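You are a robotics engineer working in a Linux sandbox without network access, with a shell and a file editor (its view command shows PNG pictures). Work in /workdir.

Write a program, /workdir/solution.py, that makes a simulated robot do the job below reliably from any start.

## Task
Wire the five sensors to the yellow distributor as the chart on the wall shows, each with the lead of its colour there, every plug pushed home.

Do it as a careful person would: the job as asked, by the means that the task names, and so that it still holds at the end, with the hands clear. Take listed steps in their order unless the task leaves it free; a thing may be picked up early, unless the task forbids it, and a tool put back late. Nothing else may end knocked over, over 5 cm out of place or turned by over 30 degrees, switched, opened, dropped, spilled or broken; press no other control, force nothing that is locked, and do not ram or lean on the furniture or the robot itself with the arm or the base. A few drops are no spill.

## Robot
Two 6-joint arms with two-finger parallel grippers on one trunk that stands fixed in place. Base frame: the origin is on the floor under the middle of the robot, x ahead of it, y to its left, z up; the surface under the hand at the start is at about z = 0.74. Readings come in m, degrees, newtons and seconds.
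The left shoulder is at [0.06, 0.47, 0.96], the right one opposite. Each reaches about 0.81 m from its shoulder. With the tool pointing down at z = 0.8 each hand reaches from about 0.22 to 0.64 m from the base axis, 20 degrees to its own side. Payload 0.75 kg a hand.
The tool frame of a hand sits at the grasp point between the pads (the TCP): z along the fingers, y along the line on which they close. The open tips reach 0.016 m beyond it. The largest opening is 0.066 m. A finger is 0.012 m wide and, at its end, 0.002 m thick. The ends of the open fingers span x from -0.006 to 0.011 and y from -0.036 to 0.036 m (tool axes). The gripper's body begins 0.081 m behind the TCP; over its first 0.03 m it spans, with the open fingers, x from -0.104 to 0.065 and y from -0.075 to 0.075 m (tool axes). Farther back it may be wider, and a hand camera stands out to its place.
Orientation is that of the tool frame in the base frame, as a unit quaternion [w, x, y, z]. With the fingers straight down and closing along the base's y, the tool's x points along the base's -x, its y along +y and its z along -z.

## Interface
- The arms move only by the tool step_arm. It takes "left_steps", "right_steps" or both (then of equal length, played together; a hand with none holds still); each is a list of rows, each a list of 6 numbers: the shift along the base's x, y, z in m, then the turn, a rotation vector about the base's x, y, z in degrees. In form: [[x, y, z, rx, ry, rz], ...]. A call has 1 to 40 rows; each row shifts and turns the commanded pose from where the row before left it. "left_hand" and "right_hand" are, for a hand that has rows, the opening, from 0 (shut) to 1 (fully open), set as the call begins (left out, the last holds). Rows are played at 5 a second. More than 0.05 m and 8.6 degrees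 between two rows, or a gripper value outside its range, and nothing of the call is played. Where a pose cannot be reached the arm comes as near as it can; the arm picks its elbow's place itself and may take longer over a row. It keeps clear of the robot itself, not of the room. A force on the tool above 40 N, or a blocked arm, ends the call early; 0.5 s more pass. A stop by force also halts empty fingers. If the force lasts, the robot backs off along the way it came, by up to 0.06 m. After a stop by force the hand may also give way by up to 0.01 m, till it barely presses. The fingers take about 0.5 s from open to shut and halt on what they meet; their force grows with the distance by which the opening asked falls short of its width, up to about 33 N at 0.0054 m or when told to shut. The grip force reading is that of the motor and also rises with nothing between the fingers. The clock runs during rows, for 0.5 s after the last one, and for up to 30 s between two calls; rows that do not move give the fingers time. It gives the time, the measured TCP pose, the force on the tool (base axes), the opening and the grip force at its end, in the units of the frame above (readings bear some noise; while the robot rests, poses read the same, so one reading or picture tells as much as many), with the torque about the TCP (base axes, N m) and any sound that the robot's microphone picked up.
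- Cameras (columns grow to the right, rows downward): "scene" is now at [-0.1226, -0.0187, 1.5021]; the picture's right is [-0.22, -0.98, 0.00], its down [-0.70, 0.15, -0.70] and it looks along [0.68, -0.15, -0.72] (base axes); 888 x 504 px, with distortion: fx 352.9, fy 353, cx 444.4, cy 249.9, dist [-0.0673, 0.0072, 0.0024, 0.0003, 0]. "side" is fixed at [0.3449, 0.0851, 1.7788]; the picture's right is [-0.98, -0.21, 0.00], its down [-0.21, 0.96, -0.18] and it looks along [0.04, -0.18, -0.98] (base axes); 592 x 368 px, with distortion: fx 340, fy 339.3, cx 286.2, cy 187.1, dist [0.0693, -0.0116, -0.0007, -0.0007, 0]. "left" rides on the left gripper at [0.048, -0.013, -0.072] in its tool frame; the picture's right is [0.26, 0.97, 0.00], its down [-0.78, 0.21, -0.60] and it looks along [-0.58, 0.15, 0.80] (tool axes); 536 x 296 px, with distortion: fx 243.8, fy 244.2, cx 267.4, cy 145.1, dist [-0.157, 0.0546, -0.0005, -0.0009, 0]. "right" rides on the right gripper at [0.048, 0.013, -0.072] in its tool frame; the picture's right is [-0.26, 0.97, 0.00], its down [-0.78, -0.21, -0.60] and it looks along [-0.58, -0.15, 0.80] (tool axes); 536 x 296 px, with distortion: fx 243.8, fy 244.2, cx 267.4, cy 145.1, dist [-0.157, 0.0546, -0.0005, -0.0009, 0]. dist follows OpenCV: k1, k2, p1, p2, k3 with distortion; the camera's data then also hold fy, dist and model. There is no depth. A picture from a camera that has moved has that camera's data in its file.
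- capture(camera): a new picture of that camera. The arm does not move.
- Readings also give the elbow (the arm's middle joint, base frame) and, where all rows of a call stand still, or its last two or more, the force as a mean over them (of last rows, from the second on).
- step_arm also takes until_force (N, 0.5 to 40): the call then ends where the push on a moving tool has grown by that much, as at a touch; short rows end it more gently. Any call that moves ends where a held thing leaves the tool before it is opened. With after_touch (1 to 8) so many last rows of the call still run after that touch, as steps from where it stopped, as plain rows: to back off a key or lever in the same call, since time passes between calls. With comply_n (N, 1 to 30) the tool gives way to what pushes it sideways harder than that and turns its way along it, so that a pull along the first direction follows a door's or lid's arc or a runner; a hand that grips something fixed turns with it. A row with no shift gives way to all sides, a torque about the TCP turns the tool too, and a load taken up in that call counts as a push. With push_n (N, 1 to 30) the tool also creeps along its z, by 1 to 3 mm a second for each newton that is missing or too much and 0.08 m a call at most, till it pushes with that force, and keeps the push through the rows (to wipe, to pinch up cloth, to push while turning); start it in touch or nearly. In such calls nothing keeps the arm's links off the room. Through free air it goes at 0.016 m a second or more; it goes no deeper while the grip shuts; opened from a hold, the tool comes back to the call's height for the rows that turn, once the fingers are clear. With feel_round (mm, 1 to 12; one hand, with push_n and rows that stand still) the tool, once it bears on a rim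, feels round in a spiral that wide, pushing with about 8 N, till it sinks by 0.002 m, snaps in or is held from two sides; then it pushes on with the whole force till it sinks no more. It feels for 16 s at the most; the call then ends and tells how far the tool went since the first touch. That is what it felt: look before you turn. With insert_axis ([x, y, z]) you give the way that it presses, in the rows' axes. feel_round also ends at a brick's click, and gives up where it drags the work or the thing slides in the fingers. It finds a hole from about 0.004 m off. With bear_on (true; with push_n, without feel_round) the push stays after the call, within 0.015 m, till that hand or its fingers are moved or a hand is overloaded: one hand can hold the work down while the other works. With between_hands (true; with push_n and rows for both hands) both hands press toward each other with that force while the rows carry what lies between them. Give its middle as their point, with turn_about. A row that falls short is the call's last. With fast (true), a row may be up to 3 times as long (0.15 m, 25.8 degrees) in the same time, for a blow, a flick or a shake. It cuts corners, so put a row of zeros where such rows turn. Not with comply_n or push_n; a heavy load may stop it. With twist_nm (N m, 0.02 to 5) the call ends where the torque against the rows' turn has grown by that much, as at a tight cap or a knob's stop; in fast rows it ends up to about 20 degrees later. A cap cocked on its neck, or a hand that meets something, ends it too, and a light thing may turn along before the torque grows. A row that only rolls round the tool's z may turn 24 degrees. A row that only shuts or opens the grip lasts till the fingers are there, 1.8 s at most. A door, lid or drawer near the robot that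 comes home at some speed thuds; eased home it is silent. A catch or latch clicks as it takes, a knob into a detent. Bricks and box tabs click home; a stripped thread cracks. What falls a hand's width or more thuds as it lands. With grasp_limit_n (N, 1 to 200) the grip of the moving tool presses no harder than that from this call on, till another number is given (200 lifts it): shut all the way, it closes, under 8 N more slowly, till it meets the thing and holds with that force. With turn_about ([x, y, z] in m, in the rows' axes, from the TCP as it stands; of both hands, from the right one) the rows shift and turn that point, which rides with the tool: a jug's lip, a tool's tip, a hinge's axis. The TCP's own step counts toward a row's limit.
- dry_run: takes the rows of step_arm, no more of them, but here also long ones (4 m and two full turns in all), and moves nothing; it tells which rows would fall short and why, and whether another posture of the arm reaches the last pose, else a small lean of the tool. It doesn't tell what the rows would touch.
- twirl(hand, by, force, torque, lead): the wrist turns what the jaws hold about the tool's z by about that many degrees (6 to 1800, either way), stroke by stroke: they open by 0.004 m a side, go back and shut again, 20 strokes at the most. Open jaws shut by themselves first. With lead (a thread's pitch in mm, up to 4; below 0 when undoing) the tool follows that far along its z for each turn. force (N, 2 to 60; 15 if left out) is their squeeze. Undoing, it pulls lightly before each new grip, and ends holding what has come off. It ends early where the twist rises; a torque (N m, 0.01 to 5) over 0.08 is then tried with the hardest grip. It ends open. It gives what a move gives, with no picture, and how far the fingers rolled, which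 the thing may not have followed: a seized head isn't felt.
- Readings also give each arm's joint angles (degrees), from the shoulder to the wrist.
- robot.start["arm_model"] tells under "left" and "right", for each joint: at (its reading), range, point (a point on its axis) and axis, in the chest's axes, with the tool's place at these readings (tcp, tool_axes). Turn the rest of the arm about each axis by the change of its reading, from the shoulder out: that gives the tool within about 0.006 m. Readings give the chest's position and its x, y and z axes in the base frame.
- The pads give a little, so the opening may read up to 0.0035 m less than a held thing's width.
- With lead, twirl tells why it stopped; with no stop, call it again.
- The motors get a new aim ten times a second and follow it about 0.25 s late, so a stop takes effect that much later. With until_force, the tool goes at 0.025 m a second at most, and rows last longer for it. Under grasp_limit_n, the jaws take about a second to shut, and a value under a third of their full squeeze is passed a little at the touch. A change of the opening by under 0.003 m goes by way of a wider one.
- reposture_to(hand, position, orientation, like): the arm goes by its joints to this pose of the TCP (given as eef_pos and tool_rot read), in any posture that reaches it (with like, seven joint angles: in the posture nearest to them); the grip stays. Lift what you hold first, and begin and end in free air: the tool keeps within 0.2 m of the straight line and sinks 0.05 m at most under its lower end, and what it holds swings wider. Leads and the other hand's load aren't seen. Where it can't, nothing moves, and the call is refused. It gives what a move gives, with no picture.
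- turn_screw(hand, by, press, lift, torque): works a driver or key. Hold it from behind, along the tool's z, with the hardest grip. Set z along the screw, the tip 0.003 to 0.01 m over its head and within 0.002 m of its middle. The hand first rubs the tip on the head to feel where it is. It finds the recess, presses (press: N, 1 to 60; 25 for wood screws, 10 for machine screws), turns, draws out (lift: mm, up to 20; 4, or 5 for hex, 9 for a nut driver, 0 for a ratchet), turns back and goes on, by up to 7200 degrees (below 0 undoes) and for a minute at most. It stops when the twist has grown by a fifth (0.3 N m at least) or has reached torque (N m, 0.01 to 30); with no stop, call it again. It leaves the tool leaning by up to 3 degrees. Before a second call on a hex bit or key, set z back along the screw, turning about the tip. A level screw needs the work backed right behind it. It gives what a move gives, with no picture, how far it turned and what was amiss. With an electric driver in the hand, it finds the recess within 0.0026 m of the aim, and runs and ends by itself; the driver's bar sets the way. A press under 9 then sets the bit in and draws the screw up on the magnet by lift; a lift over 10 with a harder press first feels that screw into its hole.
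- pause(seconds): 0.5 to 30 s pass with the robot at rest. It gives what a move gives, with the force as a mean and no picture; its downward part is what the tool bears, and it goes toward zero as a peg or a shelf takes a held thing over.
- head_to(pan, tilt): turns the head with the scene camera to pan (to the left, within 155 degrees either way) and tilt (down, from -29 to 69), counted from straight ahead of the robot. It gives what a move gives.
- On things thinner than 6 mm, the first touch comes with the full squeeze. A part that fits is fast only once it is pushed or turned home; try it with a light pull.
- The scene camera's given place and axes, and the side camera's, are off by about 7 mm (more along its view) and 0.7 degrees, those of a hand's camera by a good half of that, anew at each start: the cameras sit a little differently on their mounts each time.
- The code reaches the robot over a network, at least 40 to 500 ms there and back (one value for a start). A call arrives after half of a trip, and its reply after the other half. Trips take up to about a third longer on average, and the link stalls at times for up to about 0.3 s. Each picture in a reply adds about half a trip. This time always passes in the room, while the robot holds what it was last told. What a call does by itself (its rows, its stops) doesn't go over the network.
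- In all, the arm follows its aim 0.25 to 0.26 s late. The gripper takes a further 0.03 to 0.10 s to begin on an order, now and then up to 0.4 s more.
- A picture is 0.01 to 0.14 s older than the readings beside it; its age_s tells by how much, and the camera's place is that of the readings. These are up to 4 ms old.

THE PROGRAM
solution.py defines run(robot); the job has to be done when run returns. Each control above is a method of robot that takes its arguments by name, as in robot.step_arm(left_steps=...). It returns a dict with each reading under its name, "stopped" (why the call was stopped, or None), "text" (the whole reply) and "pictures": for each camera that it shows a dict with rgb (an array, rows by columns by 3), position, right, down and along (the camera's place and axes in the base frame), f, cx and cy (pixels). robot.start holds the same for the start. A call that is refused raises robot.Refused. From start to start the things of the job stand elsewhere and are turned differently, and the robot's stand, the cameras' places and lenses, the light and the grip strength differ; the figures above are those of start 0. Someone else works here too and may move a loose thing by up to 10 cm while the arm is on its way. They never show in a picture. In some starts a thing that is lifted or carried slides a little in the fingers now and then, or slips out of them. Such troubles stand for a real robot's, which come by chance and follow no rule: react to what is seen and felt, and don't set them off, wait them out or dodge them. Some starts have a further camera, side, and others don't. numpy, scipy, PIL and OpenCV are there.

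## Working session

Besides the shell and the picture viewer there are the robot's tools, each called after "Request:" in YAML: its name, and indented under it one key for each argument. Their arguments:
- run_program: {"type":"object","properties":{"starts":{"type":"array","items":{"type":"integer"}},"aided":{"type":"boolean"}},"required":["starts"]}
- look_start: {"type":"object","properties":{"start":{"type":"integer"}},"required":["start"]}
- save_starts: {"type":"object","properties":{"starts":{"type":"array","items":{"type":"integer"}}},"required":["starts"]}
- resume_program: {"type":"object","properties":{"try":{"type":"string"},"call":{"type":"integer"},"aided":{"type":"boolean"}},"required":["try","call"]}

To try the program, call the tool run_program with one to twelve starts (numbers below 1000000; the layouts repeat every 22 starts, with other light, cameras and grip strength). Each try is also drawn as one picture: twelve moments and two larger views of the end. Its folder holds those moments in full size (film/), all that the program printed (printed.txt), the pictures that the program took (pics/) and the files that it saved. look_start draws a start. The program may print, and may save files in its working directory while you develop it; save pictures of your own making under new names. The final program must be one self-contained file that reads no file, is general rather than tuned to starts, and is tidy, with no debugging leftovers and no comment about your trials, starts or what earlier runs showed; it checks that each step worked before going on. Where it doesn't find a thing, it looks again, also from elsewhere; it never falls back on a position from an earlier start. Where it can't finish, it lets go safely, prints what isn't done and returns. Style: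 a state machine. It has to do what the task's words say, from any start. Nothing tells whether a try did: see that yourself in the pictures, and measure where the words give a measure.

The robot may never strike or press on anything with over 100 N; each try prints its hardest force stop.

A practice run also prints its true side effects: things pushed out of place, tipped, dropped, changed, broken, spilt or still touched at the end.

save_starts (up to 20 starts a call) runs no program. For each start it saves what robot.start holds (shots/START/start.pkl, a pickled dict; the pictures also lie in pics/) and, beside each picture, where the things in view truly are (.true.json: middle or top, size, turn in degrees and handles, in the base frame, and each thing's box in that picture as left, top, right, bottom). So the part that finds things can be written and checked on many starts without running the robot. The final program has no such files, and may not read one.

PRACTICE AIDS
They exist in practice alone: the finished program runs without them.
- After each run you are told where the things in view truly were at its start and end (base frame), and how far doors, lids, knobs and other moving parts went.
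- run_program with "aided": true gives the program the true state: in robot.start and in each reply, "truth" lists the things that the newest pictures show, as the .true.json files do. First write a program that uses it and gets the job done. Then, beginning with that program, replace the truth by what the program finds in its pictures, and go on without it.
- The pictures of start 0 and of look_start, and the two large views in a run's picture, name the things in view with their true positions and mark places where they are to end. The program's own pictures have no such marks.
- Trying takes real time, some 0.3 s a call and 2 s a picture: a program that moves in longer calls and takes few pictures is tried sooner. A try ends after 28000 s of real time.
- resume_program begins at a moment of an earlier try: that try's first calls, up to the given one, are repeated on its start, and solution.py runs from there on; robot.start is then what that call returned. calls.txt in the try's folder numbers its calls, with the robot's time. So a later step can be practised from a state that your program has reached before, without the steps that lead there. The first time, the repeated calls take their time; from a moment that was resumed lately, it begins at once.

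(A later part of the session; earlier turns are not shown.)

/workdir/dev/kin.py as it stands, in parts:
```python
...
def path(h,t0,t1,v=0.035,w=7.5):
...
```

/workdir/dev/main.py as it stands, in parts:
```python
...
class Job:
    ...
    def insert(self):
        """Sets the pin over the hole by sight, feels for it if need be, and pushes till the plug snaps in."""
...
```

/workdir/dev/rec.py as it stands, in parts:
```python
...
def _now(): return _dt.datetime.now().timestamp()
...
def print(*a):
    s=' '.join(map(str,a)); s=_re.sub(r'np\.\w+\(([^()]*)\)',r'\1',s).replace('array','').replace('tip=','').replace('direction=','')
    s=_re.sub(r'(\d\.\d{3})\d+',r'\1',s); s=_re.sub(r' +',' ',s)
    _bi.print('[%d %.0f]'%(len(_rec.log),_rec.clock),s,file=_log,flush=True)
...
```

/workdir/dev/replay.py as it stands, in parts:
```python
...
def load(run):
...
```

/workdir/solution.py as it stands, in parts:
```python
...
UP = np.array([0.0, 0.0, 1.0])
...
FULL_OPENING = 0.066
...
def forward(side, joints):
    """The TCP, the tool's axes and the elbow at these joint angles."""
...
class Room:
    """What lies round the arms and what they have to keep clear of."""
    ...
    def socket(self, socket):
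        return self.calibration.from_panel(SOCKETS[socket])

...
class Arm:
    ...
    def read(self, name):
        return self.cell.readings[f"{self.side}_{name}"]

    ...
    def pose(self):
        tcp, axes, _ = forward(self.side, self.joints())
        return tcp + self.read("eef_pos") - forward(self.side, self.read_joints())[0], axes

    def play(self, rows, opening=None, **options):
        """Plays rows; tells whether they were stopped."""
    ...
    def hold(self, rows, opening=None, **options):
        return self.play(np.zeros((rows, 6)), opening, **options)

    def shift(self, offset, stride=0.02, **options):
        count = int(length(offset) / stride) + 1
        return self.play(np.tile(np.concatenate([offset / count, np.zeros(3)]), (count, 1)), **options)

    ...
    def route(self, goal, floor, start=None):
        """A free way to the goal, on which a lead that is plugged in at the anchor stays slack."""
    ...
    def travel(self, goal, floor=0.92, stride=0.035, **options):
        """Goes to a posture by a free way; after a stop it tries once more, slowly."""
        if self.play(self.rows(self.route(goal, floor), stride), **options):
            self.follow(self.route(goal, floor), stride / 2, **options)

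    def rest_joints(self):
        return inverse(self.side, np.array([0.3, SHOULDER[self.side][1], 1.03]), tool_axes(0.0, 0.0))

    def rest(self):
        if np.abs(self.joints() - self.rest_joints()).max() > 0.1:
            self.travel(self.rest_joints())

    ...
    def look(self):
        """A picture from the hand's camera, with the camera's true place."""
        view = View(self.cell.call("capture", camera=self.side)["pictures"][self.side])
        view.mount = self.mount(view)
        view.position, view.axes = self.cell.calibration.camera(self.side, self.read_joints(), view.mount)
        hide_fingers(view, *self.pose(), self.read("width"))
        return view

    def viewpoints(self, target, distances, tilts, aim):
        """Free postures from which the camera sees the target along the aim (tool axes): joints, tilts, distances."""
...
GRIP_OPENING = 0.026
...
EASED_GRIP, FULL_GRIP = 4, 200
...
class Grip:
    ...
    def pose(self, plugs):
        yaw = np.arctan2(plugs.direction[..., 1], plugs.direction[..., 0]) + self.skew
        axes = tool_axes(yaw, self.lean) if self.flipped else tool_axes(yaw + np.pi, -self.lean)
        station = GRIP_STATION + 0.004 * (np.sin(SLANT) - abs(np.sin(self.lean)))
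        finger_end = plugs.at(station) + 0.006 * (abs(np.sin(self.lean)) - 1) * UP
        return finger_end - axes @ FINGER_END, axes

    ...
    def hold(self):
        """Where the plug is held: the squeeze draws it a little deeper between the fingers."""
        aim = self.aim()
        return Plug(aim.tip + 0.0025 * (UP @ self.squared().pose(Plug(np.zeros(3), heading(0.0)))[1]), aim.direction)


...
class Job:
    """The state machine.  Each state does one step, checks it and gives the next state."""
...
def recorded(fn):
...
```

```bash
cd /workdir && cat src/2_survey.py; cat build.py; cat dev/rec.py dev/devrun.py dev/replay.py dev/lg.sh dev/show.py; ls dev tmp runs
```

```text
# ---------------------------------------------------------------- the room and the chart

# The leads' colours, relative to white paper.
LEAD_COLOURS = {"yellow": (0.95, 0.84, 0.25), "blue": (0.15, 0.42, 0.90), "orange": (1.0, 0.55, 0.20),
                "grey": (0.58, 0.60, 0.64), "black": (0.14, 0.14, 0.15)}


def yellow_bars(colours, points, step, least_width):
    """Middle and long direction of every solid yellow bar in a rectified picture."""
    red, green, blue = np.moveaxis(colours, -1, 0)
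    mask = (np.minimum(red, green) > 1.7 * blue + 15) & (green > 0.66 * red) & (green < 1.12 * red)
    disc = cv2.getStructuringElement(cv2.MORPH_ELLIPSE, (int(least_width / step) | 1,) * 2)
    outlines = cv2.findContours(mask.astype(np.uint8), cv2.RETR_EXTERNAL, cv2.CHAIN_APPROX_NONE)[0]
    filled = cv2.drawContours(np.zeros(mask.shape, np.uint8), outlines, -1, 1, -1)
    solid = cv2.morphologyEx(cv2.morphologyEx(filled, cv2.MORPH_CLOSE, disc), cv2.MORPH_OPEN, disc)
    count, labels = cv2.connectedComponents(solid)
    bars = []
    for label in range(1, count):
        bar = points[labels == label]
        spread, directions = np.linalg.eigh(np.cov(bar.T))
        along = directions[:, 2] * np.sign(directions[1, 2])
        bars.append((bar.mean(0), along * np.sqrt(12 * spread[2])))
    return bars


def find_distributor(view):
    """Middle and long side of the distributor's top, or None."""
    points = level_grid((0.22, -0.6), (0.72, 0.6), SOCKETS[0, 2] - 0.006, 0.002)
    bars = [bar for bar in yellow_bars(view.sample(points), points, 0.002, 0.022) if 0.16 < length(bar[1]) < 0.25]
    return min(bars, key=lambda bar: bar[0][0], default=None)


def find_table(view, panel_at):
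    """Lower and upper corner of the green table top."""
    points = level_grid((0.15, panel_at[1] - 0.8), (panel_at[0] + 0.4, panel_at[1] + 0.8), TABLE_Z, 0.004)
    red, green, blue = np.moveaxis(view.sample(points), -1, 0)
    mask = ((green > 1.1 * red + 2) & (green > 1.05 * blue + 2)).astype(np.uint8)
    mask = cv2.morphologyEx(mask, cv2.MORPH_OPEN, np.ones((3, 3)))
    across, along = mask.sum(1), mask.sum(0)
    xs, ys = points[across > 0.4 * across.max(), 0, 0], points[0, along > 0.3 * along.max(), 1]
    return np.array([xs.min(), ys.min()]), np.array([xs.max(), ys.max()])


def read_chart(view, wall_x, middle_y):
    """The wiring as {colour: (sensor, port)}, from the colours of the lines where they meet each symbol."""
    ys, zs = np.arange(middle_y - 0.35, middle_y + 0.35, 0.002), np.arange(0.85, 1.3, 0.002)
    points = grid([wall_x], ys, zs).reshape(len(ys), len(zs), 3)
    bars = [bar for bar in yellow_bars(view.sample(points), points, 0.002, 0.026) if 0.25 < length(bar[1]) < 0.35]
    if len(bars) != 1:
        return None
    middle, along = bars[0]
    left, down = along, np.cross(along, [1.0, 0.0, 0.0])

    def patch(across, below):
        spots = grid(across, below)
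        colours = view.sample(middle + spots[:, :1] * left + spots[:, 1:] * down)
        return colours.reshape(len(across), len(below), 3).mean(1)

    paper = np.median(patch(np.linspace(-0.6, 0.6, 60), [0.11]), axis=0)

    def stub(across, below):
        profile = patch(across + np.linspace(-0.035, 0.035, 21), below) / paper
        return profile[length(profile - 1).argmax()]

    stubs = [stub(0.42 - 0.168 * i, np.linspace(0.10, 0.125, 4)) for i in range(6)]
    stubs += [stub(0.53 - 0.265 * i, np.linspace(0.375, 0.395, 4)) for i in range(5)]
    inks = 1 - np.array(list(LEAD_COLOURS.values()))
    marks = 1 - np.array(stubs)
    strength = np.clip(marks @ inks.T / length(inks) ** 2, 0.75, 1.1)
    misfit = length(marks[:, None] - strength[..., None] * inks) ** 2
    gain = length(marks)[:, None] ** 2 - misfit
    colours = range(len(inks))
    ports = max(permutations(PORTS, len(inks)), key=lambda order: gain[order, colours].sum())
    sensors = max(permutations(SENSORS), key=lambda order: gain[order, colours].sum())
    if max(misfit[ports, colours].max(), misfit[sensors, colours].max()) > 0.12:
        return None
    return dict(zip(LEAD_COLOURS, zip(sensors, ports)))


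# ---------------------------------------------------------------- sockets and calibration

RING_PATTERN = np.linspace(0.0006, 0.0074, 8)[:, None, None] * heading(np.arange(14) * np.pi / 7)


def ring_score(view, centres):
    """How much the picture round each level point looks like rings about a dark hole, from 0 to 1."""
    colours = view.sample(centres[..., None, None, :] + RING_PATTERN)
    rings = colours.mean(-2)
    weights = length(RING_PATTERN[:, 0]) / length(RING_PATTERN[:, 0]).sum()
    between = ((rings - (weights @ rings)[..., None, :]) ** 2).sum(-1) @ weights
    within = ((colours - rings[..., None, :]) ** 2).sum(-1).mean(-1) @ weights
    brightness = rings.max(-1)
    return between / (between + within + 30) * (brightness[..., :2].mean(-1) < brightness[..., 3:7].mean(-1) - 3)


def centre_rings(view, centres, steps=(0.0008, 0.0004, 0.0002, 0.0001)):
    """Moves each point to the middle of the ring under it; gives the points and their scores."""
    index = np.arange(len(centres))
    for step in steps:
        trials = centres[:, None] + step * grid([-1, 0, 1], [-1, 0, 1], [0])
        scores = ring_score(view, trials)
        best = scores.argmax(1)
        centres, score = trials[index, best], scores[index, best]
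    return centres, score * view.sees(centres[:, None] + RING_PATTERN[-1]).all(1)


def find_rings(view, sockets):
    """Rays to everything near the panel that looks like a socket."""
    points = level_grid(sockets.min(0) - 0.07, sockets.max(0) + 0.06, sockets[:, 2].mean(), 0.001)
    brightness = np.log(view.sample(points).max(-1) + 20)
    hole = (cv2.GaussianBlur(brightness, (0, 0), 3.5) - cv2.GaussianBlur(brightness, (0, 0), 1.3)) * view.sees(points)
    peaks = (hole == cv2.dilate(hole, np.ones((7, 7)))) & (hole > 0.02)
    if not peaks.any():
        return np.zeros((0, 3))
    centres, scores = centre_rings(view, points[peaks][np.argsort(-hole[peaks])[:200]])
    best = np.argsort(-scores)[:20]
    return view.rays(centres[best[scores[best] > 0.4]])


def match_rings(seen, expected, distances):
    """Pairs (ring, socket) under the small shift, turn and scaling of the picture that explains most rings."""
    ahead = unit(expected.mean(0))
    right = unit(np.cross([0.0, 1.0, 0.0], ahead))

    def flat(rays):
        return (rays @ right + 1j * (rays @ np.cross(ahead, right))) / (rays @ ahead)

    rings, sockets = flat(seen), flat(expected)
    ring, socket = np.nonzero(np.abs(rings[:, None] - sockets) < 0.3)
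    a, b = np.nonzero((ring[:, None] < ring) & (np.abs(sockets[socket][:, None] - sockets[socket]) > 0.2))
    scale = (rings[ring[a]] - rings[ring[b]]) / (sockets[socket[a]] - sockets[socket[b]])
    shift = rings[ring[a]] - scale * sockets[socket[a]]
    likely = (np.abs(scale - 1) < 0.25) & (np.abs(shift) < 0.24)
    if not likely.any():
        return []
    scale, shift = scale[likely], shift[likely]
    gaps = np.abs((scale[:, None] * sockets + shift[:, None])[..., None] - rings) * distances[:, None]
    best = (np.maximum(1 - (gaps.min(-1) / 0.008) ** 2, 0).sum(1) - 3 * np.abs(shift)).argmax()
    return [(gaps[best, k].argmin(), k) for k in range(len(sockets)) if gaps[best, k].min() < 0.007]


@dataclass
class Sighting:
    """The rings seen in one picture of a hand's camera, with the readings at that moment."""
    side: str
    joints: np.ndarray
    mount: tuple
    rays: np.ndarray
    pairs: list = field(default_factory=list)


class Calibration:
    """The panel's place, and for each arm the errors of its joint readings and of its camera's mount."""

    ARM_SPREAD = np.array([0.02, 0.01, 0.01, 0.05, 0.05, 0.05] + [0.006] * 3 + [0.003, 0.003, 0.005] + [0.003] * 6)
    SPREAD = np.concatenate([[0.03, 0.03, 0.001, 0.04], ARM_SPREAD, ARM_SPREAD])

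    def __init__(self, panel_at, panel_yaw):
        self.guess = np.concatenate([panel_at[:2], [0.0, panel_yaw], np.zeros(2 * len(self.ARM_SPREAD))])
        self.values = self.guess.copy()
        self.sightings = []

    @staticmethod
    def arm_errors(side, values):
        """Joint offsets, the camera's turn, the camera's shift and joint slopes."""
        return np.split(values[4:].reshape(2, -1)[SIDES.index(side)], [6, 9, 12])

    def joint_errors(self, side, joints, values=None):
        offsets, _, _, slopes = self.arm_errors(side, self.values if values is None else values)
        return offsets + slopes * (joints - (JOINT_MIN + JOINT_MAX) / 2)

    def from_panel(self, points, values=None):
        values = self.values if values is None else values
        return values[:3] + points @ rot_z(values[3]).T

    def to_panel(self, points):
        return (points - self.values[:3]) @ rot_z(self.values[3])

    def camera(self, side, joints, mount, values=None):
        """True place and axes of a hand's camera, from the joint readings and its stated mount."""
        _, turn_error, shift_error, _ = self.arm_errors(side, self.values if values is None else values)
        tcp, axes, _ = forward(side, joints + self.joint_errors(side, joints, values))
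        place, turn = mount
        return tcp + axes @ (place + turn @ shift_error), axes @ turn @ Rotation.from_rotvec(turn_error).as_matrix()

    def expected(self, sighting, values=None):
        place, axes = self.camera(sighting.side, sighting.joints, sighting.mount, values)
        local = (self.from_panel(SOCKETS, values) - place) @ axes
        return unit(local), length(local)

    def misses(self, sightings, values):
        """By how much each ray passes its socket, in metres."""
        misses = []
        for sighting in sightings:
            rings, sockets = np.transpose(sighting.pairs)
            rays, distances = self.expected(sighting, values)
            misses.append((sighting.rays[rings] - rays[sockets]) * distances[sockets, None])
        return np.concatenate(misses)

    def solve(self, tolerances):
        sightings = [sighting for sighting in self.sightings if sighting.pairs]
        for tolerance in tolerances if sightings else ():
            miss = self.misses(sightings, self.values)
            slopes = np.stack([self.misses(sightings, self.values + 1e-4 * step) - miss
                               for step in np.diag(self.SPREAD)], -1).reshape(miss.size, -1) / 1e-4
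            weights = np.repeat(1 / (1 + (length(miss) / tolerance) ** 2) ** 2, 3) / 0.0005 ** 2
            normal = slopes.T @ (weights[:, None] * slopes) + np.eye(len(self.values))
            pull = slopes.T @ (weights * miss.ravel()) + (self.values - self.guess) / self.SPREAD
            self.values = self.values - self.SPREAD * np.linalg.solve(normal, pull)

    def add(self, sighting):
        """Takes one more picture into account, and matches all pictures anew under the better estimate."""
        self.sightings.append(sighting)
        for each in self.sightings:
            pairs = match_rings(each.rays, *self.expected(each)) if len(each.rays) >= 5 else []
            sensors = sum(socket in SENSORS for _, socket in pairs)
            each.pairs = pairs if len(pairs) >= 5 and 0 < sensors < len(pairs) else []
        self.solve([0.05, 0.02, 0.006, 0.003, 0.0015, 0.0015])

    def agreeing(self, side):
        """How many pictures of this arm agree with the estimate."""
        return sum(np.median(length(self.misses([sighting], self.values))) < 0.001
                   for sighting in self.sightings if sighting.side == side and sighting.pairs)
import glob,sys
src=''.join(open(f).read() for f in sorted(glob.glob('/workdir/src/[0-9]*.py')))
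open('/workdir/dev/main.py','w').write(src)
if len(sys.argv)>1:
    extra='' if sys.argv[1]=='final' else ''.join('\n\n'+open(f'/workdir/dev/{a}.py').read() for a in sys.argv[1:])
    open('/workdir/solution.py','w').write(src+extra)
import pickle as _pk, time as _tm, traceback as _tb, builtins as _bi, re as _re, datetime as _dt
np.set_printoptions(precision=3,suppress=True,linewidth=200)
_log=None; _rec=None; WALL_LIMIT=900
def _now(): return _dt.datetime.now().timestamp()
_t0=_now()
class _Out(BaseException): pass
def print(*a):
    s=' '.join(map(str,a)); s=_re.sub(r'np\.\w+\(([^()]*)\)',r'\1',s).replace('array','').replace('tip=','').replace('direction=','')
    s=_re.sub(r'(\d\.\d{3})\d+',r'\1',s); s=_re.sub(r' +',' ',s)
    _bi.print('[%d %.0f]'%(len(_rec.log),_rec.clock),s,file=_log,flush=True)
class Rec:
    def __init__(s,r): s.r=r; s.start=r.start; s.Refused=r.Refused; s.log=[]; s.clock=0; s.truth=r.start.get('truth'); s.extra={}
    def __getattr__(s,n):
        def f(**k):
            if _now()-_t0>WALL_LIMIT or s.clock>2*WALL_LIMIT or len(s.log)>1500: raise _Out()
            r=getattr(s.r,n)(**k); s.clock=r.get('clock',s.clock); s.truth=r.get('truth',s.truth)
            s.log.append((n,k,{a:b for a,b in r.items() if a!='pictures'}))
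            x=' | '.join(l for l in r['text'].split('\n') if not l.startswith(("stops so far",'clock','left_','right_','chest','head pan','left joints','right joints')))
            x=x.replace('; the commanded pose is now the measured one','').replace(' hand)',')').replace('tool went since the first touch','went').replace('approached as far as the arm can','')
            if n=='step_arm' and x and 'changed by as much' not in x: print('     >',x[:300])
            return r
        return f
def recorded(fn):
    def run(robot):
        global _log,_rec
        _log=open('log.txt','w'); _rec=Rec(robot)
        try: fn(_rec); print('END')
        except _Out: print('WATCHDOG')
        except Exception: _tb.print_exc(file=_log); _bi.print('CRASH')
        finally:
            print('wall %.0f cpu %.0f'%(_now()-_t0,_tm.process_time())); _pk.dump((_rec.log,_rec.extra),open('log.pkl','wb'))
    return run
MOST_SETBACKS=10
def _wrap(name):
    f=getattr(Job,name)
    def g(self,*a):
        print('==',name,self.colour,self.socket,'' if name!='choose' else 'wall %.0f cpu %.0f'%(_now()-_t0,_tm.process_time()))
        _rec.extra.setdefault('states',[]).append((len(_rec.log),name,self.colour,self.socket,self.anchor,dict(self.room.plugged) if self.room else {},self.cell.calibration.values.copy(),self.held and (self.held.tip,self.held.direction)))
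        if self.room: _rec.extra['room']=(self.room.low,self.room.high); _rec.extra['guess']=self.cell.calibration.guess
        r=f(self,*a)
        if name in('release','hand_on') and _rec.truth and self.colour:
            print('   truth',[(t['centre'],t.get('yaw'),t.get('tilt')) for t in _rec.truth if t['name']==self.colour+' plug'])
        if name=='calibrate': print(self.cell.calibration.values[:4],[self.cell.calibration.agreeing(s) for s in SIDES],len(self.cell.calibration.sightings))
        return r
    g.__name__=name
    setattr(Job,name,g)
for _n in ('survey calibrate choose find plan take reseat hand_on carry insert release unplug inspect press recover'.split()): _wrap(_n)
run=recorded(run)
"offline access to a recorded run"
import sys,pickle,json,glob,os; sys.path.insert(0,'/workdir/dev'); sys.path.insert(0,'/workdir')
import cv2,numpy as np
from montage import montage
np.set_printoptions(precision=2,suppress=True,linewidth=190)
def load(run):
    "yields (index, camera, picture dict, readings, truth)"
    log,extra=pickle.load(open(f'/workdir/runs/{run}/log.pkl','rb'))
    files=sorted(f for f in glob.glob(f'/workdir/runs/{run}/pics/*.png') if not os.path.basename(f).startswith('000')); out=[]; s=None
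    files.sort(key=lambda f:int(os.path.basename(f).split('_')[0]))
    for i,(n,k,r) in enumerate(log):
        if 'left_eef_pos' in r: s=r
        if n=='capture':
            f=files[len(out)]; assert k['camera'] in f,(f,k)
            out.append(dict(i=i+1,cam=k['camera'],file=f,readings=s,truth=r.get('truth')))
    return out,log,extra
def pic(f):
    d=json.load(open(f[:-4]+'.json')); d['rgb']=cv2.imread(f)[...,::-1].copy(); return d
class Fake:
    Refused=Exception
    def __init__(s,shot): s.shot=shot; s.start=shot['readings']
    def capture(s,camera): return {'pictures':{camera:pic(s.shot['file'])}}
def goto(cell,shot): cell.robot=Fake(shot); cell.readings=shot['readings']
def bgr(a): return np.clip(a,0,255).astype(np.uint8)[...,::-1].copy()
def draw(v,plug,size=70,scale=3,text=''):
    import main
    w,P,N=main.plug_outline(v,plug); F=main.plug_frame(v,plug.tip[None],plug.direction[None])[0]; px=v.pixels(plug.tip+P.reshape(-1,3)@F)
    c=v.pixels(plug.at(0.024)); half=max(size*0.25,0.034*v.focal[0]/np.linalg.norm(plug.at(0.024)-v.position)); k=size*scale/2/half
    A=np.array([[k,0,size*scale/2-k*c[0]],[0,k,size*scale/2-k*c[1]]]); im=cv2.warpAffine(bgr(255*(v.image/255)**0.8),A,(size*scale,)*2,flags=cv2.INTER_CUBIC)
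    for p in px@A[:,:2].T+A[:,2]: cv2.circle(im,(int(p[0]*16),int(p[1]*16)),10,(255,0,255),-1,cv2.LINE_AA,4)
    cv2.putText(im,text,(2,11),0,.38,(0,0,255)); return im
#!/bin/bash
# compact log
grep -v " options \|== plan\|== take\|\] width\|== calibrate\|== carry\|== insert\|the right went\|the left went\|== reseat\|\] near\|\] eased" /workdir/runs/$1/log.txt | sed 's/Plug(//; s/ score=//; s/[()]//g; s/\[ /[/g; s/\(depth [^]]*\]\).*/\1/' | cut -c1-${2:-150}
"show.py RUN i j k ... : montage of the captures at or after these call numbers"
from replay import *
shots,log,extra=load(sys.argv[1]); ims=[]
for a in sys.argv[2:]:
    s=next(s for s in shots if s['i']>=int(a)); im=cv2.imread(s['file']); im=(255*(im/255)**.8).astype(np.uint8)
    if im.shape[1]!=536: im=cv2.resize(im,(536,296),interpolation=cv2.INTER_AREA)
    cv2.putText(im,'%d %s'%(s['i'],s['cam']),(2,14),0,.5,(0,0,255)); ims.append(im)
ims+=[ims[0]*0]*(-len(ims)%3)
cv2.imwrite('/workdir/tmp/v.png',np.vstack([np.hstack(ims[k:k+3]) for k in range(0,len(ims),3)]))
dev:
__pycache__
ba.py
devrun.py
exp1.py
fitm.py
geo.py
kin.py
lg.sh
lib.py
main.py
obs.py
rec.py
replay.py
show.py
t_plan.py
t_scene.py

runs:
003_start0
004_start0
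005_start0
006_start0
006_start1
006_start18
007_start0
007_start1
008_start0
008_start18
009_start0
009_start1
010_start0
010_start1
010_start12
010_start18
010_start3
010_start7
011_start1
011_start12
011_start18
011_start7

tmp:
1.txt
2.txt
a.png
a1.py
a2.py
a3.py
a4.py
b.png
ba.pkl
cals.pkl
cem.py
chis.pkl
f.py
fits.pkl
gn.py
gn2.py
gn3.py
gn4.py
gn5.py
h1.py
h2.py
h3.py
h4.py
h5.py
held.pkl
l1.py
obs.pkl
r1.py
src_v1
src_v2
t1.py
t10.py
t2.py
t3.py
t4.py
t5.py
t6.py
t7.py
t8.py
t9.py
v.png
```

```bash
cd /workdir && dev/lg.sh 011_start18 170 | tail -60; cat tmp/a2.py; cat tmp/h3.py
```

```text
[189 409] == find black 5 
[191 416] seen [0.313 0.008] [[0.313, 0.011], 0.7, [0.325, 0.002], 0.43, [0.334, -0.005], 0.24]
[191 416] take right [5.157 0. ] False [0.292, 0.024, 0.745], [-0.82 , 0.571, -0.044],0.825 reseat
[198 434] grip error [-0.654 -0.527 6.334] 1.346 -11.110
[206 446] grip error [1.146 -1.112 6.334] 0.321 -11.293
[206 446] Setback: the fingers don't get round the black plug.
[206 446] == recover black 5 
[209 454] [0.373 0.009 -0. -0.002] [7, 7] 16
[209 454] == choose black 5 wall 548 cpu 27
[211 456] == find black 5 
[213 461] seen [0.313 0.008] [[0.313, 0.009], 0.64, [0.326, -0.001], 0.41]
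[213 461] take right [5.157 14.324] False [0.291, 0.022, 0.745], [-0.824, 0.565, -0.047],0.838 reseat
[221 478] grip error [-1.194 -1.2 1.014] 13.674 -9.809
[222 481] reseat at [0.231, -0.225, 0.746], [-1., 0., 0.],0.014
[229 495] reseated [25.711 -0.077 21.028] [0.885 0.01 0.466] 1.182 0.025 21.3
[229 495] carry 70.0 0.996 [-3.898 -2.188 -3.086 88.644 -37.377 -158.739]
[231 505] hover [26.599 -0.906 19.374] [0.903 -0.004 0.431] 1.794 70.0
[234 509] low look [-0.225 0.42 0.296] [2 3 4 5] [-0.592 0.381 0.368] 1.825
[236 513]  depth [-0.161 0.167 4.272]
[237 515]  depth [0.61 -0.585 -2.392]
[238 523]  depth [0.899 0.197 -9.289]
[239 541]  depth [0.563 0.036 -10.787]
[239 541] == release black 5 
[242 545]  truth [[0.485, -0.07, 0.785], -65.0, 0, [0.369, -0.118, 0.785], -125.0, 1]
[242 545] == choose black 5 wall 681 cpu 32
[245 551] == find grey 9 
[247 555] seen [0.347 -0.308] [[0.376, -0.347], 0.6, [0.35 , -0.309], 0.56, [0.36 , -0.303], 0.38, [0.385, -0.339], 0.31]
[247 555] take right [42. 0.] False [0.356, -0.361, 0.745], [-0.828, -0.56 , -0.013],0.900 carry
[255 568] grip error [0.513 1.023 -1.223] 0.399 -1.331
[256 570] carry 0.0 1.0 [43.709 -14.572 11.419 -56.578 -37.746 119.315]
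[256 570] landing [0.247, 0.066, 0.746], [-0.719, 0.695, 0. ],2.124
[260 585] hover [20.681 -1.001 29.572] [0.766 -0.006 0.643] 1.522 0.0
[263 589] low look [0.186 0.046 0.234] [0 1 2 3 9 10] [-0.17 0.248 -0.197] 1.575
[265 593]  depth [0.09 -0.802 3.979]
[266 595]  depth [-0.069 -0.289 -3.416]
[266 595]  depth [-0.069 -0.289 -3.416]
[267 604]  depth [0.072 0.227 -9.957]
[267 604] == release grey 9 
[270 608]  truth [[0.258, 0.096, 0.751], -109.0, 67, [0.369, -0.054, 0.787], -89.0, 1]
[270 608] == find grey 1 
[272 613] seen [0.265 0.049] [[0.267, 0.094], 0.43, [0.279, 0.089], 0.23, [0.297, 0.085], 0.23, [0.257, 0.1 ], 0.2]
[272 613] == find grey 1 
[274 614] seen [0.26 0.095] [[0.265, 0.094], 0.45, [0.277, 0.09 ], 0.24, [0.295, 0.082], 0.21, [0.305, 0.076], 0.18]
[274 614] == find grey 1 
[276 617] seen [0.26 -0.065] []
[276 617] == find grey 1 
[279 626] seen [0.498 0.095] []
[279 626] == find grey 1 
[281 629] seen [0.498 -0.065] []
[281 629] == find grey 1 
[284 639] seen [0.26 -0.225] []
[284 639] == find grey 1 
[286 642] seen [0.498 -0.225] []
[286 642] == find grey 1 
[286 642] == unplug grey 1 
[293 660]  > heard: pop
[293 660] carry 5.0 1.0 [-1.777 -11.753 20.198 -15.503 -22.485 -3.295]
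[293 660] landing [0.265, 0.082, 0.746], [-0.616, 0.788, 0. ],2.092
[294 665] WATCHDOG
[294 665] wall 921 cpu 36
import sys; sys.path.insert(0,'/workdir/dev')
from replay import *
import main,re
from main import *
def mkcell(extra,i):
    st=[s for s in extra['states'] if s[0]<=i][-1]
    c=Cell.__new__(Cell); c.arms={s:Arm(c,s) for s in SIDES}; c.calibration=Calibration(np.zeros(2),0.); c.calibration.values=st[6]; c.calibration.guess=extra['guess']; c.sounds=[]
    c.room=Room(c.calibration,*extra['room']); c.room.plugged=st[5]
    return c,st
def events(run,key):
    out=[]
    for l in open(f'/workdir/runs/{run}/log.txt'):
        m=re.match(r'\[(\d+) \d+\] +'+key+' (.*)',l)
        if m: out.append((int(m[1]),m[2]))
    return out
def nums(s): return np.array([float(x) for x in re.findall(r'-?\d+\.?\d*(?:e-?\d+)?',s)])
if __name__=='__main__':
    run=sys.argv[1]; want=[int(a) for a in sys.argv[2:]]
    shots,log,extra=load(run); by={s['i']:s for s in shots}
    ims=[]
    hov=events(run,'hover')
    for i in want:
        s=by[i]; c,st=mkcell(extra,i); goto(c,s); arm=c.arms[s['cam']]; v=arm.look()
        h=nums([e for e in hov if e[0]<=i][-1][1]); held=Plug(h[:3]/1e3,unit(h[3:6]))
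        p=held.from_tool(*arm.pose())
        print(i,(p.tip-c.room.socket(st[3]))*1e3,p.direction)
        im=draw(v,p,size=110,scale=4,text=str(i)); ims.append(im)
    cv2.imwrite('/workdir/tmp/v.png',np.vstack([np.hstack(ims[k:k+3]) for k in range(0,len(ims),3)]))
import sys; sys.path.insert(0,'/workdir/tmp')
from a2 import *
for s0 in (0,1,3,7,12,18):
    shots,log,extra=load(f'010_start{s0}'); c,st=mkcell(extra,1e9); out={}
    for s in shots:
        stt=[q for q in extra['states'] if q[0]<=s['i']][-1]
        for k,col in stt[5].items():
            for x in s['truth'] or []:
                if x['name']==col+' plug' and np.linalg.norm(np.array(x['centre'])-c.room.socket(k)-[0,0,.013])<0.018: out.setdefault(k,[]).append((x.get('tilt',-1),round((x['centre'][2]-SOCKETS[k,2])*1e3)))
    for k,v in out.items():
        v=np.array(v); print(s0,k,len(v),'tilt first',v[0,0],'max',v[:,0].max(),'last',v[-1,0],'z',v[:,1].min(),v[:,1].max(),v[-1,1],end=' | ')
    print()
```

```bash
cd /workdir && awk -F'[][ ]' '$2>=225 && $2<=300' runs/011_start12/log.txt | cut -c1-220; sed -n 262,282p runs/011_start12/calls.txt | cut -c1-200
```

```text
[226 495] near [(1.43, 0.67), (1.43, 0.67), (1.02, 0.24)]
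[226 495] grip error [-1.319 -0.773 -3.07 ] 0.664 -1.248
[227 497] width 0.011
[227 497] == carry yellow 6 
[227 497] carry 5.0 0.996 [ 52.265 -0.908 -20.126 -69.962 -30.009 90.104]
[227 497] landing Plug(([ 0.231, -0.083, 0.746]), ([-0.94 , -0.342, 0. ]), score=2.017)
[230 512] == insert yellow 6 
[231 512] hover [20.64 -0.811 28.352] [0.75 0. 0.662] 1.762 5.0
[236 520] low look [ 1.976 -0.384 0.193] [1 2 6] [-0.298 -0.492 0.57 ] 1.716
[238 524]  depth [-0.367 0.761 4.513] [-2.1, -5.1, 3.1]
[239 525]  depth [-0.085 -0.235 -1.098] [-1.1, -1.6, -1.2]
[240 532]  > the right went: [0.0, 0.000, -0.005] | heard: snap | stopped in row 3 (right): it sank and bears again, or is held from two sides
[240 532]  depth [ 0.204 0.5 -7.88 ] [-0.7, 0.5, 1.8]
[241 550]  > the right went: [-0.001, 0.000, -0.001]
[241 550]  depth [-1.713 1.086 -9.247] [8.2, -6.7, 8.8]
[241 550] == release yellow 6 
[244 554]  truth [([0.264, -0.034, 0.746], -157.0, 88), ([0.419, -0.012, 0.795], -89.0, 1)]
[244 554] == find yellow 2 
[246 559] seen [ 0.254 -0.075] [(([ 0.263, -0.037]), 0.77), (([0.365, 0.003]), 0.29), (([ 0.358, -0.005]), 0.21), (([ 0.273, -0.031]), 0.17)]
[246 559] == plan yellow 2 
[246 559] == take yellow 2 
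[246 559] take right [5.157 0. ] False Plug(([ 0.242, -0.044, 0.743]), ([-0.924, -0.373, -0.088]), score=0.939) reseat
[248 564] near [(1.39, 0.95), (1.37, 0.94), (0.81, 0.1)]
[253 571] near [(1.49, 0.94), (1.47, 0.94), (0.89, 0.01)]
[253 571] grip error [-1.042 -0.614 0.309] 0.556 -7.834
[254 574] width 0.010
[254 574] == reseat yellow 2 
[254 574] reseat at Plug(([0.238, 0.053, 0.746]), ([-0.707, 0.707, 0. ]), score=0.190)
[257 582] eased 0.011 5.3
[261 587] reseated [26.26 -0.793 17.89 ] [ 0.928 -0.017 0.373] 1.464 0.025 27.9
[261 587] == carry yellow 2 
[261 587] carry 55.0 0.386 [ -26.759 -10.758 25.201 83.067 -16.995 -219.002]
[263 598] == insert yellow 2 
[264 598] hover [27.434 -1.718 17.462] [ 0.939 -0.014 0.343] 1.742 55.0
[266 600] low look [ 1.151 -0.436 -0.699] [2 3] [0.076 0.459 0.057] 1.781
[270 608]  depth [0.359 0.238 4.173] [-2.9, -0.8, 4.1]
[271 610]  depth [ 0.109 -0.334 -2.914] [0.0, 0.4, -2.3]
[272 618]  > the right went: [0.0, 0.000, -0.006] | heard: snap | stopped in row 3 (right): it sank and bears again, or is held from two sides
[272 618]  depth [ 0.039 -0.145 -9.284] [-2.6, -0.8, 0.8]
[273 636]  > the right went: [-0.000, 0.000, -0.002]
[273 636]  depth [ -0.053 -0.227 -11.258] [1.7, 3.0, 10.6]
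[273 636] == release yellow 2 
[276 640]  truth [([0.535, -0.124, 0.785], -124.0, 0), ([0.419, -0.012, 0.795], -89.0, 1)]
[276 640] == choose yellow 2 wall 846 cpu 29
[279 646] options [('orange', 8, 2.67), ('orange', 4, 2.6), ('black', 10, 3.31), ('black', 5, 2.61)]
[279 646] == find black 10 
[281 650] seen [0.383 0.318] [(([0.371, 0.272]), 0.81), (([0.379, 0.318]), 0.8), (([0.52 , 0.362]), 0.44), (([0.505, 0.361]), 0.29)]
[281 650] == plan black 10 
[281 650] == take black 10 
[281 650] take left [25.21 0. ] False Plug(([0.347, 0.276, 0.744]), ([-0.984, 0.174, -0.021]), score=0.947) hand_on
[283 654] near [(1.39, 0.9), (1.38, 0.9), (1.1, 0.41)]
[285 658] WATCHDOG
[285 658] wall 901 cpu 31
262 596.4 s step_arm
263 597.5 s step_arm
264 597.7 s capture
265 600.1 s step_arm
266 600.3 s capture
267 602.8 s step_arm
268 604.6 s step_arm
269 606.4 s step_arm
270 608.1 s step_arm
271 609.9 s step_arm
272 618.1 s step_arm
273 635.8 s step_arm
274 637.3 s step_arm
275 638.8 s step_arm
276 640.2 s step_arm
277 645.1 s step_arm
278 646.3 s head_to
279 646.5 s capture
280 650.1 s step_arm
281 650.4 s capture
282 653.9 s step_arm
```

```bash
cd /workdir && export OMP_NUM_THREADS=1 && cat > tmp/b1.py <<'E'
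import sys; sys.path.insert(0,'/workdir/tmp')
from a2 import *
shots,log,extra=load('011_start12')
for s in shots:
    if s['i']>190:
        print(s['i'],s['cam'],[(x['centre'],x.get('tilt')) for x in s['truth'] or [] if x['name']=='grey plug'])
for i in range(226,286):
    n,k,r=log[i-1]
    if 'heard' in r and r['heard']: print(i,n,r['heard'])
print([x for x in shots[-1]['truth'] if 'plug' not in x['name']][:30])
E
python tmp/b1.py; python dev/show.py 011_start12 246 253 261 264 266 279 281
```

```text
194 right [([0.534, -0.092, 0.785], 3), ([0.419, -0.204, 0.787], 0)]
196 right [([0.534, -0.092, 0.785], 3), ([0.419, -0.204, 0.787], 0)]
202 right [([0.534, -0.092, 0.785], 3), ([0.419, -0.204, 0.787], 0)]
205 right [([0.534, -0.092, 0.785], 3), ([0.419, -0.204, 0.787], 0)]
208 right [([0.534, -0.092, 0.785], 3), ([0.419, -0.204, 0.787], 0)]
218 scene [([0.534, -0.092, 0.785], 3), ([0.419, -0.204, 0.787], 0)]
220 right [([0.534, -0.092, 0.785], 3), ([0.419, -0.204, 0.787], 0)]
222 right [([0.534, -0.092, 0.785], 3), ([0.419, -0.204, 0.787], 0)]
226 right [([0.534, -0.092, 0.785], 3), ([0.419, -0.204, 0.787], 0)]
231 right [([0.534, -0.092, 0.785], 3), ([0.419, -0.204, 0.787], 0)]
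236 right [([0.534, -0.092, 0.785], 3), ([0.419, -0.204, 0.787], 0)]
246 right [([0.534, -0.092, 0.785], 3), ([0.419, -0.204, 0.787], 0)]
248 right [([0.534, -0.092, 0.785], 3), ([0.419, -0.204, 0.787], 0)]
253 right [([0.534, -0.092, 0.785], 3), ([0.419, -0.204, 0.787], 0)]
261 right [([0.534, -0.092, 0.785], 3), ([0.419, -0.204, 0.787], 0)]
264 right [([0.534, -0.092, 0.785], 3), ([0.419, -0.204, 0.787], 0)]
266 right [([0.534, -0.092, 0.785], 3), ([0.419, -0.204, 0.787], 0)]
279 scene [([0.535, -0.093, 0.786], 3), ([0.417, -0.207, 0.792], 9)]
281 left [([0.535, -0.093, 0.786], 3), ([0.417, -0.207, 0.792], 9)]
283 left [([0.535, -0.093, 0.786], 3), ([0.417, -0.207, 0.792], 9)]
240 step_arm snap
272 step_arm snap
[{'name': 'yellow lead', 'centre': [0.499, -0.046, 0.826], 'corners': [[0.419, -0.012, 0.822], [0.535, -0.123, 0.807], [0.544, -0.109, 0.833], [0.516, -0.005, 0.815]], 'top_z': 0.839}, {'name': 'blue lead', 'centre': [0.493, -0.098, 0.808], 'corners': [[0.421, -0.077, 0.811], [0.491, -0.141, 0.775], [0.546, -0.071, 0.83], [0.537, -0.058, 0.826]], 'top_z': 0.833}, {'name': 'orange lead', 'centre': [0.438, 0.055, 0.743], 'corners': [[0.356, 0.051, 0.746], [0.489, 0.029, 0.742], [0.499, 0.065, 0.742], [0.374, 0.093, 0.746]], 'top_z': 0.746}, {'name': 'grey lead', 'centre': [0.503, -0.183, 0.807], 'corners': [[0.413, -0.211, 0.828], [0.506, -0.225, 0.788], [0.55, -0.19, 0.789], [0.535, -0.094, 0.807]], 'top_z': 0.835}, {'name': 'black lead', 'centre': [0.471, 0.279, 0.743], 'corners': [[0.392, 0.27, 0.746], [0.522, 0.251, 0.742], [0.527, 0.29, 0.742], [0.401, 0.316, 0.746]], 'top_z': 0.746}]
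```

View /workdir/tmp/v.png

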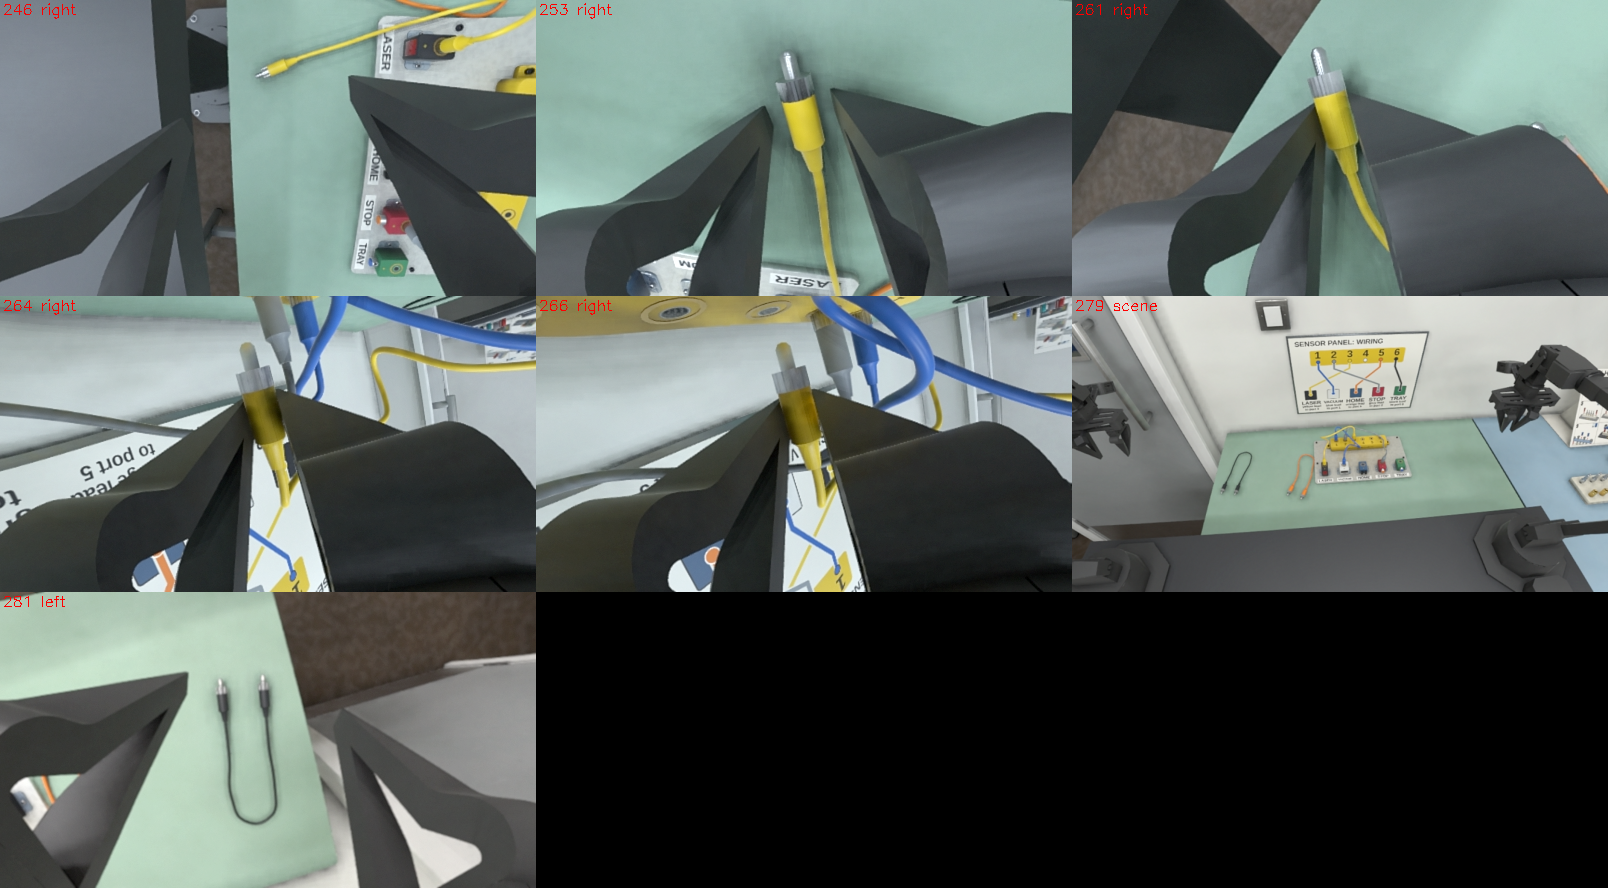

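```bash
cd /workdir && export OMP_NUM_THREADS=1 && cat > dev/exp2.py <<'E'
def restore(robot,run,i):
    log,extra=_pk.load(open(f'/workdir/runs/{run}/log.pkl','rb'))
    st=[s for s in extra['states'] if s[0]<=i][-1]
    job=Job(robot); c=job.cell
    c.calibration.values=st[6]; c.calibration.guess=extra['guess']; c.calibration.agreeing=lambda side:7
    c.room=Room(c.calibration,*extra['room']); c.room.plugged=dict(st[5])
    job.wiring={'yellow':(6,2),'blue':(7,0),'orange':(8,4),'grey':(9,1),'black':(10,5)}
    _rec.extra['states']=[(0,)+st[1:]]; _rec.extra['room']=extra['room']; _rec.extra['guess']=extra['guess']
    return job
E
python - <<'E'
import pickle
log,extra=pickle.load(open('/workdir/runs/011_start12/log.pkl','rb'))
st=[s for s in extra['states'] if s[0]<=273][-1]
src=f'''
def restore(robot):
    job=Job(robot); c=job.cell
    c.calibration.values=np.array({st[6].tolist()}); c.calibration.guess=np.array({extra['guess'].tolist()}); c.calibration.agreeing=lambda side:7
    room=[np.array(a) for a in {[a.tolist() for a in extra['room']]}]
    c.room=Room(c.calibration,*room); c.room.plugged={ {int(k):v for k,v in st[5].items()} }
    job.wiring={{'yellow':(6,2),'blue':(7,0),'orange':(8,4),'grey':(9,1),'black':(10,5)}}
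    _rec.extra['states']=[(0,'x',None,None,None,dict(c.room.plugged),c.calibration.values,None)]; _rec.extra['room']=room; _rec.extra['guess']=c.calibration.guess
    return job
def tr(tag):
    print(tag,[(t['centre'],t.get('tilt')) for t in _rec.truth if t['name'] in('grey plug',)])
def exp(robot):
    job=restore(robot); c=job.cell; R=c.arms['right']; L=c.arms['left']
    c.room.plugged[2]='yellow'
    spot=c.room.socket(9)+[0.06,0.02,0.04]
    joints,tilts,dist=L.viewpoints(spot,[0.3,0.34],range(20,71,10),(-0.58,-0.13,0.8))
    tcp=forward('left',joints)[0]
    k=np.argmax(tcp[:,1]-0.5*np.abs(tcp[:,0]-0.42)-0.3*np.abs(tcp[:,2]-0.95)); print(tcp[k],tilts[k])
    L.travel(joints[k]); 
    def see(tag): L.look(); tr(tag); R.look()
    see('start')
    R.holding=False; R.hold(3,opening=GRIP_OPENING,grasp_limit_n=FULL_GRIP); see('open')
    R.shift(0.01*UP-0.037*R.pose()[1][:,2],stride=0.012); see('back')
    R.shift(0.04*UP); see('up')
    rows=R.rows(R.route(R.rest_joints(),0.92))
    for a in range(0,12,3):
        R.play(rows[a:a+3]); see('rest %d %s'%(a,R.pose()[0]))
    R.rest(); see('rest'); L.rest()
    for arm in (R,L):
        for dy,tilt,d in ((0.06,0.9,0.2),(-0.06,0.9,0.2),(0.0,0.6,0.24),(0.0,1.1,0.24)):
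            spot=c.room.socket(8)+[0.05,dy,0.015]
            joints,tilts,dist=arm.viewpoints(spot,[d],range(20,71,5),(-0.5,-0.13,0.85))
            if not len(joints): continue
            ax=forward(arm.side,joints)[1]; az=np.arctan2(ax[:,1,2],ax[:,0,2])
            k=np.argmin(np.abs(tilts-tilt)+np.abs(az-(0.3 if arm is R else -0.3))); print(arm.side,tilts[k],az[k])
            arm.travel(joints[k],opening=FULL_OPENING); arm.hold(1); arm.look(); tr('view')
        arm.rest()
run=recorded(exp)
'''
open('/workdir/dev/exp2.py','w').write(src)
E
python build.py rec exp2 && python -c "import ast;ast.parse(open('solution.py').read())"
```

```text
(no output)
```

Request:
resume_program:
  try: "011_start12"
  call: 273
  aided: true

```text
start 12: the program ran to its end; ended at 636 s after 0 calls; force stops 0; side effects: wp yellow lead a is still touched; wp blue lead is still touched; wp grey lead is still touched; picture: runs/012_start12/film.png
truly, at the start (base frame, m): yellow lead middle [0.419, -0.356, 0.743]; yellow plug middle [0.325, -0.325, 0.746], turned -95.0 degrees; yellow plug middle [0.321, -0.371, 0.746], turned -94.0 degrees; blue lead middle [0.52, 0.19, 0.743]; blue plug middle [0.421, 0.207, 0.746], turned -87.0 degrees; blue plug middle [0.424, 0.162, 0.746], turned -87.0 degrees; orange lead middle [0.438, 0.055, 0.743]; orange plug middle [0.354, 0.102, 0.746], turned -113.0 degrees; orange plug middle [0.336, 0.059, 0.746], turned -113.0 degrees; grey lead middle [0.51, -0.384, 0.744]; grey plug middle [0.415, -0.416, 0.746], turned -60.0 degrees; grey plug middle [0.44, -0.454, 0.746], turned -58.0 degrees; black lead middle [0.471, 0.279, 0.743]; black plug middle [0.38, 0.32, 0.746], turned -101.0 degrees; black plug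 middle [0.371, 0.275, 0.746], turned -101.0 degrees
truly, at the end (base frame, m): yellow lead middle [0.499, -0.047, 0.828]; yellow plug middle [0.535, -0.124, 0.785], turned -124.0 degrees; yellow plug middle [0.419, -0.012, 0.795], turned -89.0 degrees; blue lead middle [0.494, -0.098, 0.809]; blue plug middle [0.42, -0.076, 0.79], turned -119.0 degrees; blue plug middle [0.535, -0.06, 0.785], turned -49.0 degrees; orange lead middle [0.438, 0.055, 0.743]; orange plug middle [0.354, 0.102, 0.746], turned -113.0 degrees; orange plug middle [0.336, 0.059, 0.746], turned -113.0 degrees; grey lead middle [0.505, -0.171, 0.798]; grey plug middle [0.534, -0.092, 0.786], turned -136.0 degrees; grey plug middle [0.419, -0.204, 0.787], turned -94.0 degrees; black lead middle [0.471, 0.279, 0.743]; black plug middle [0.38, 0.32, 0.746], turned -101.0 degrees; black plug middle [0.371, 0.275, 0.746], turned -101.0 degrees
```

```bash
cd /workdir; cat runs/012_start12/log.txt runs/012_start12/printed.txt | head -30
```

```text
[0 0] [0.447 0.057 0.871] 0.698
[0 0] WATCHDOG
[0 0] wall 928 cpu 1
```

```bash
cd /workdir && python - <<'E'
s=open('dev/rec.py').read()
s=s.replace("global _log,_rec\n","global _log,_rec,_t0\n        _t0=_now()\n").replace("WALL_LIMIT=900","WALL_LIMIT=2700")
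open('dev/rec.py','w').write(s)
E
python build.py rec exp2
```

```text
(no output)
```

Request:
resume_program:
  try: "011_start12"
  call: 273
  aided: true

```text
start 12: the program ran to its end; ended at 711 s after 54 calls; force stops 0; side effects: none; picture: runs/013_start12/film.png
truly, at the start (base frame, m): yellow lead middle [0.419, -0.356, 0.743]; yellow plug middle [0.325, -0.325, 0.746], turned -95.0 degrees; yellow plug middle [0.321, -0.371, 0.746], turned -94.0 degrees; blue lead middle [0.52, 0.19, 0.743]; blue plug middle [0.421, 0.207, 0.746], turned -87.0 degrees; blue plug middle [0.424, 0.162, 0.746], turned -87.0 degrees; orange lead middle [0.438, 0.055, 0.743]; orange plug middle [0.354, 0.102, 0.746], turned -113.0 degrees; orange plug middle [0.336, 0.059, 0.746], turned -113.0 degrees; grey lead middle [0.51, -0.384, 0.744]; grey plug middle [0.415, -0.416, 0.746], turned -60.0 degrees; grey plug middle [0.44, -0.454, 0.746], turned -58.0 degrees; black lead middle [0.471, 0.279, 0.743]; black plug middle [0.38, 0.32, 0.746], turned -101.0 degrees; black plug middle [0.371, 0.275, 0.746], turned -101.0 degrees
truly, at the end (base frame, m): yellow lead middle [0.498, -0.046, 0.828]; yellow plug middle [0.535, -0.124, 0.785], turned -124.0 degrees; yellow plug middle [0.419, -0.012, 0.795], turned -89.0 degrees; blue lead middle [0.494, -0.099, 0.809]; blue plug middle [0.42, -0.076, 0.79], turned -119.0 degrees; blue plug middle [0.535, -0.06, 0.785], turned -49.0 degrees; orange lead middle [0.438, 0.055, 0.743]; orange plug middle [0.354, 0.102, 0.746], turned -113.0 degrees; orange plug middle [0.336, 0.059, 0.746], turned -113.0 degrees; grey lead middle [0.543, -0.204, 0.788]; grey plug middle [0.535, -0.093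, 0.785], turned -137.0 degrees; grey plug middle [0.479, -0.265, 0.751], turned -5.0 degrees; black lead middle [0.471, 0.279, 0.743]; black plug middle [0.38, 0.32, 0.746], turned -101.0 degrees; black plug middle [0.371, 0.275, 0.746], turned -101.0 degrees
```

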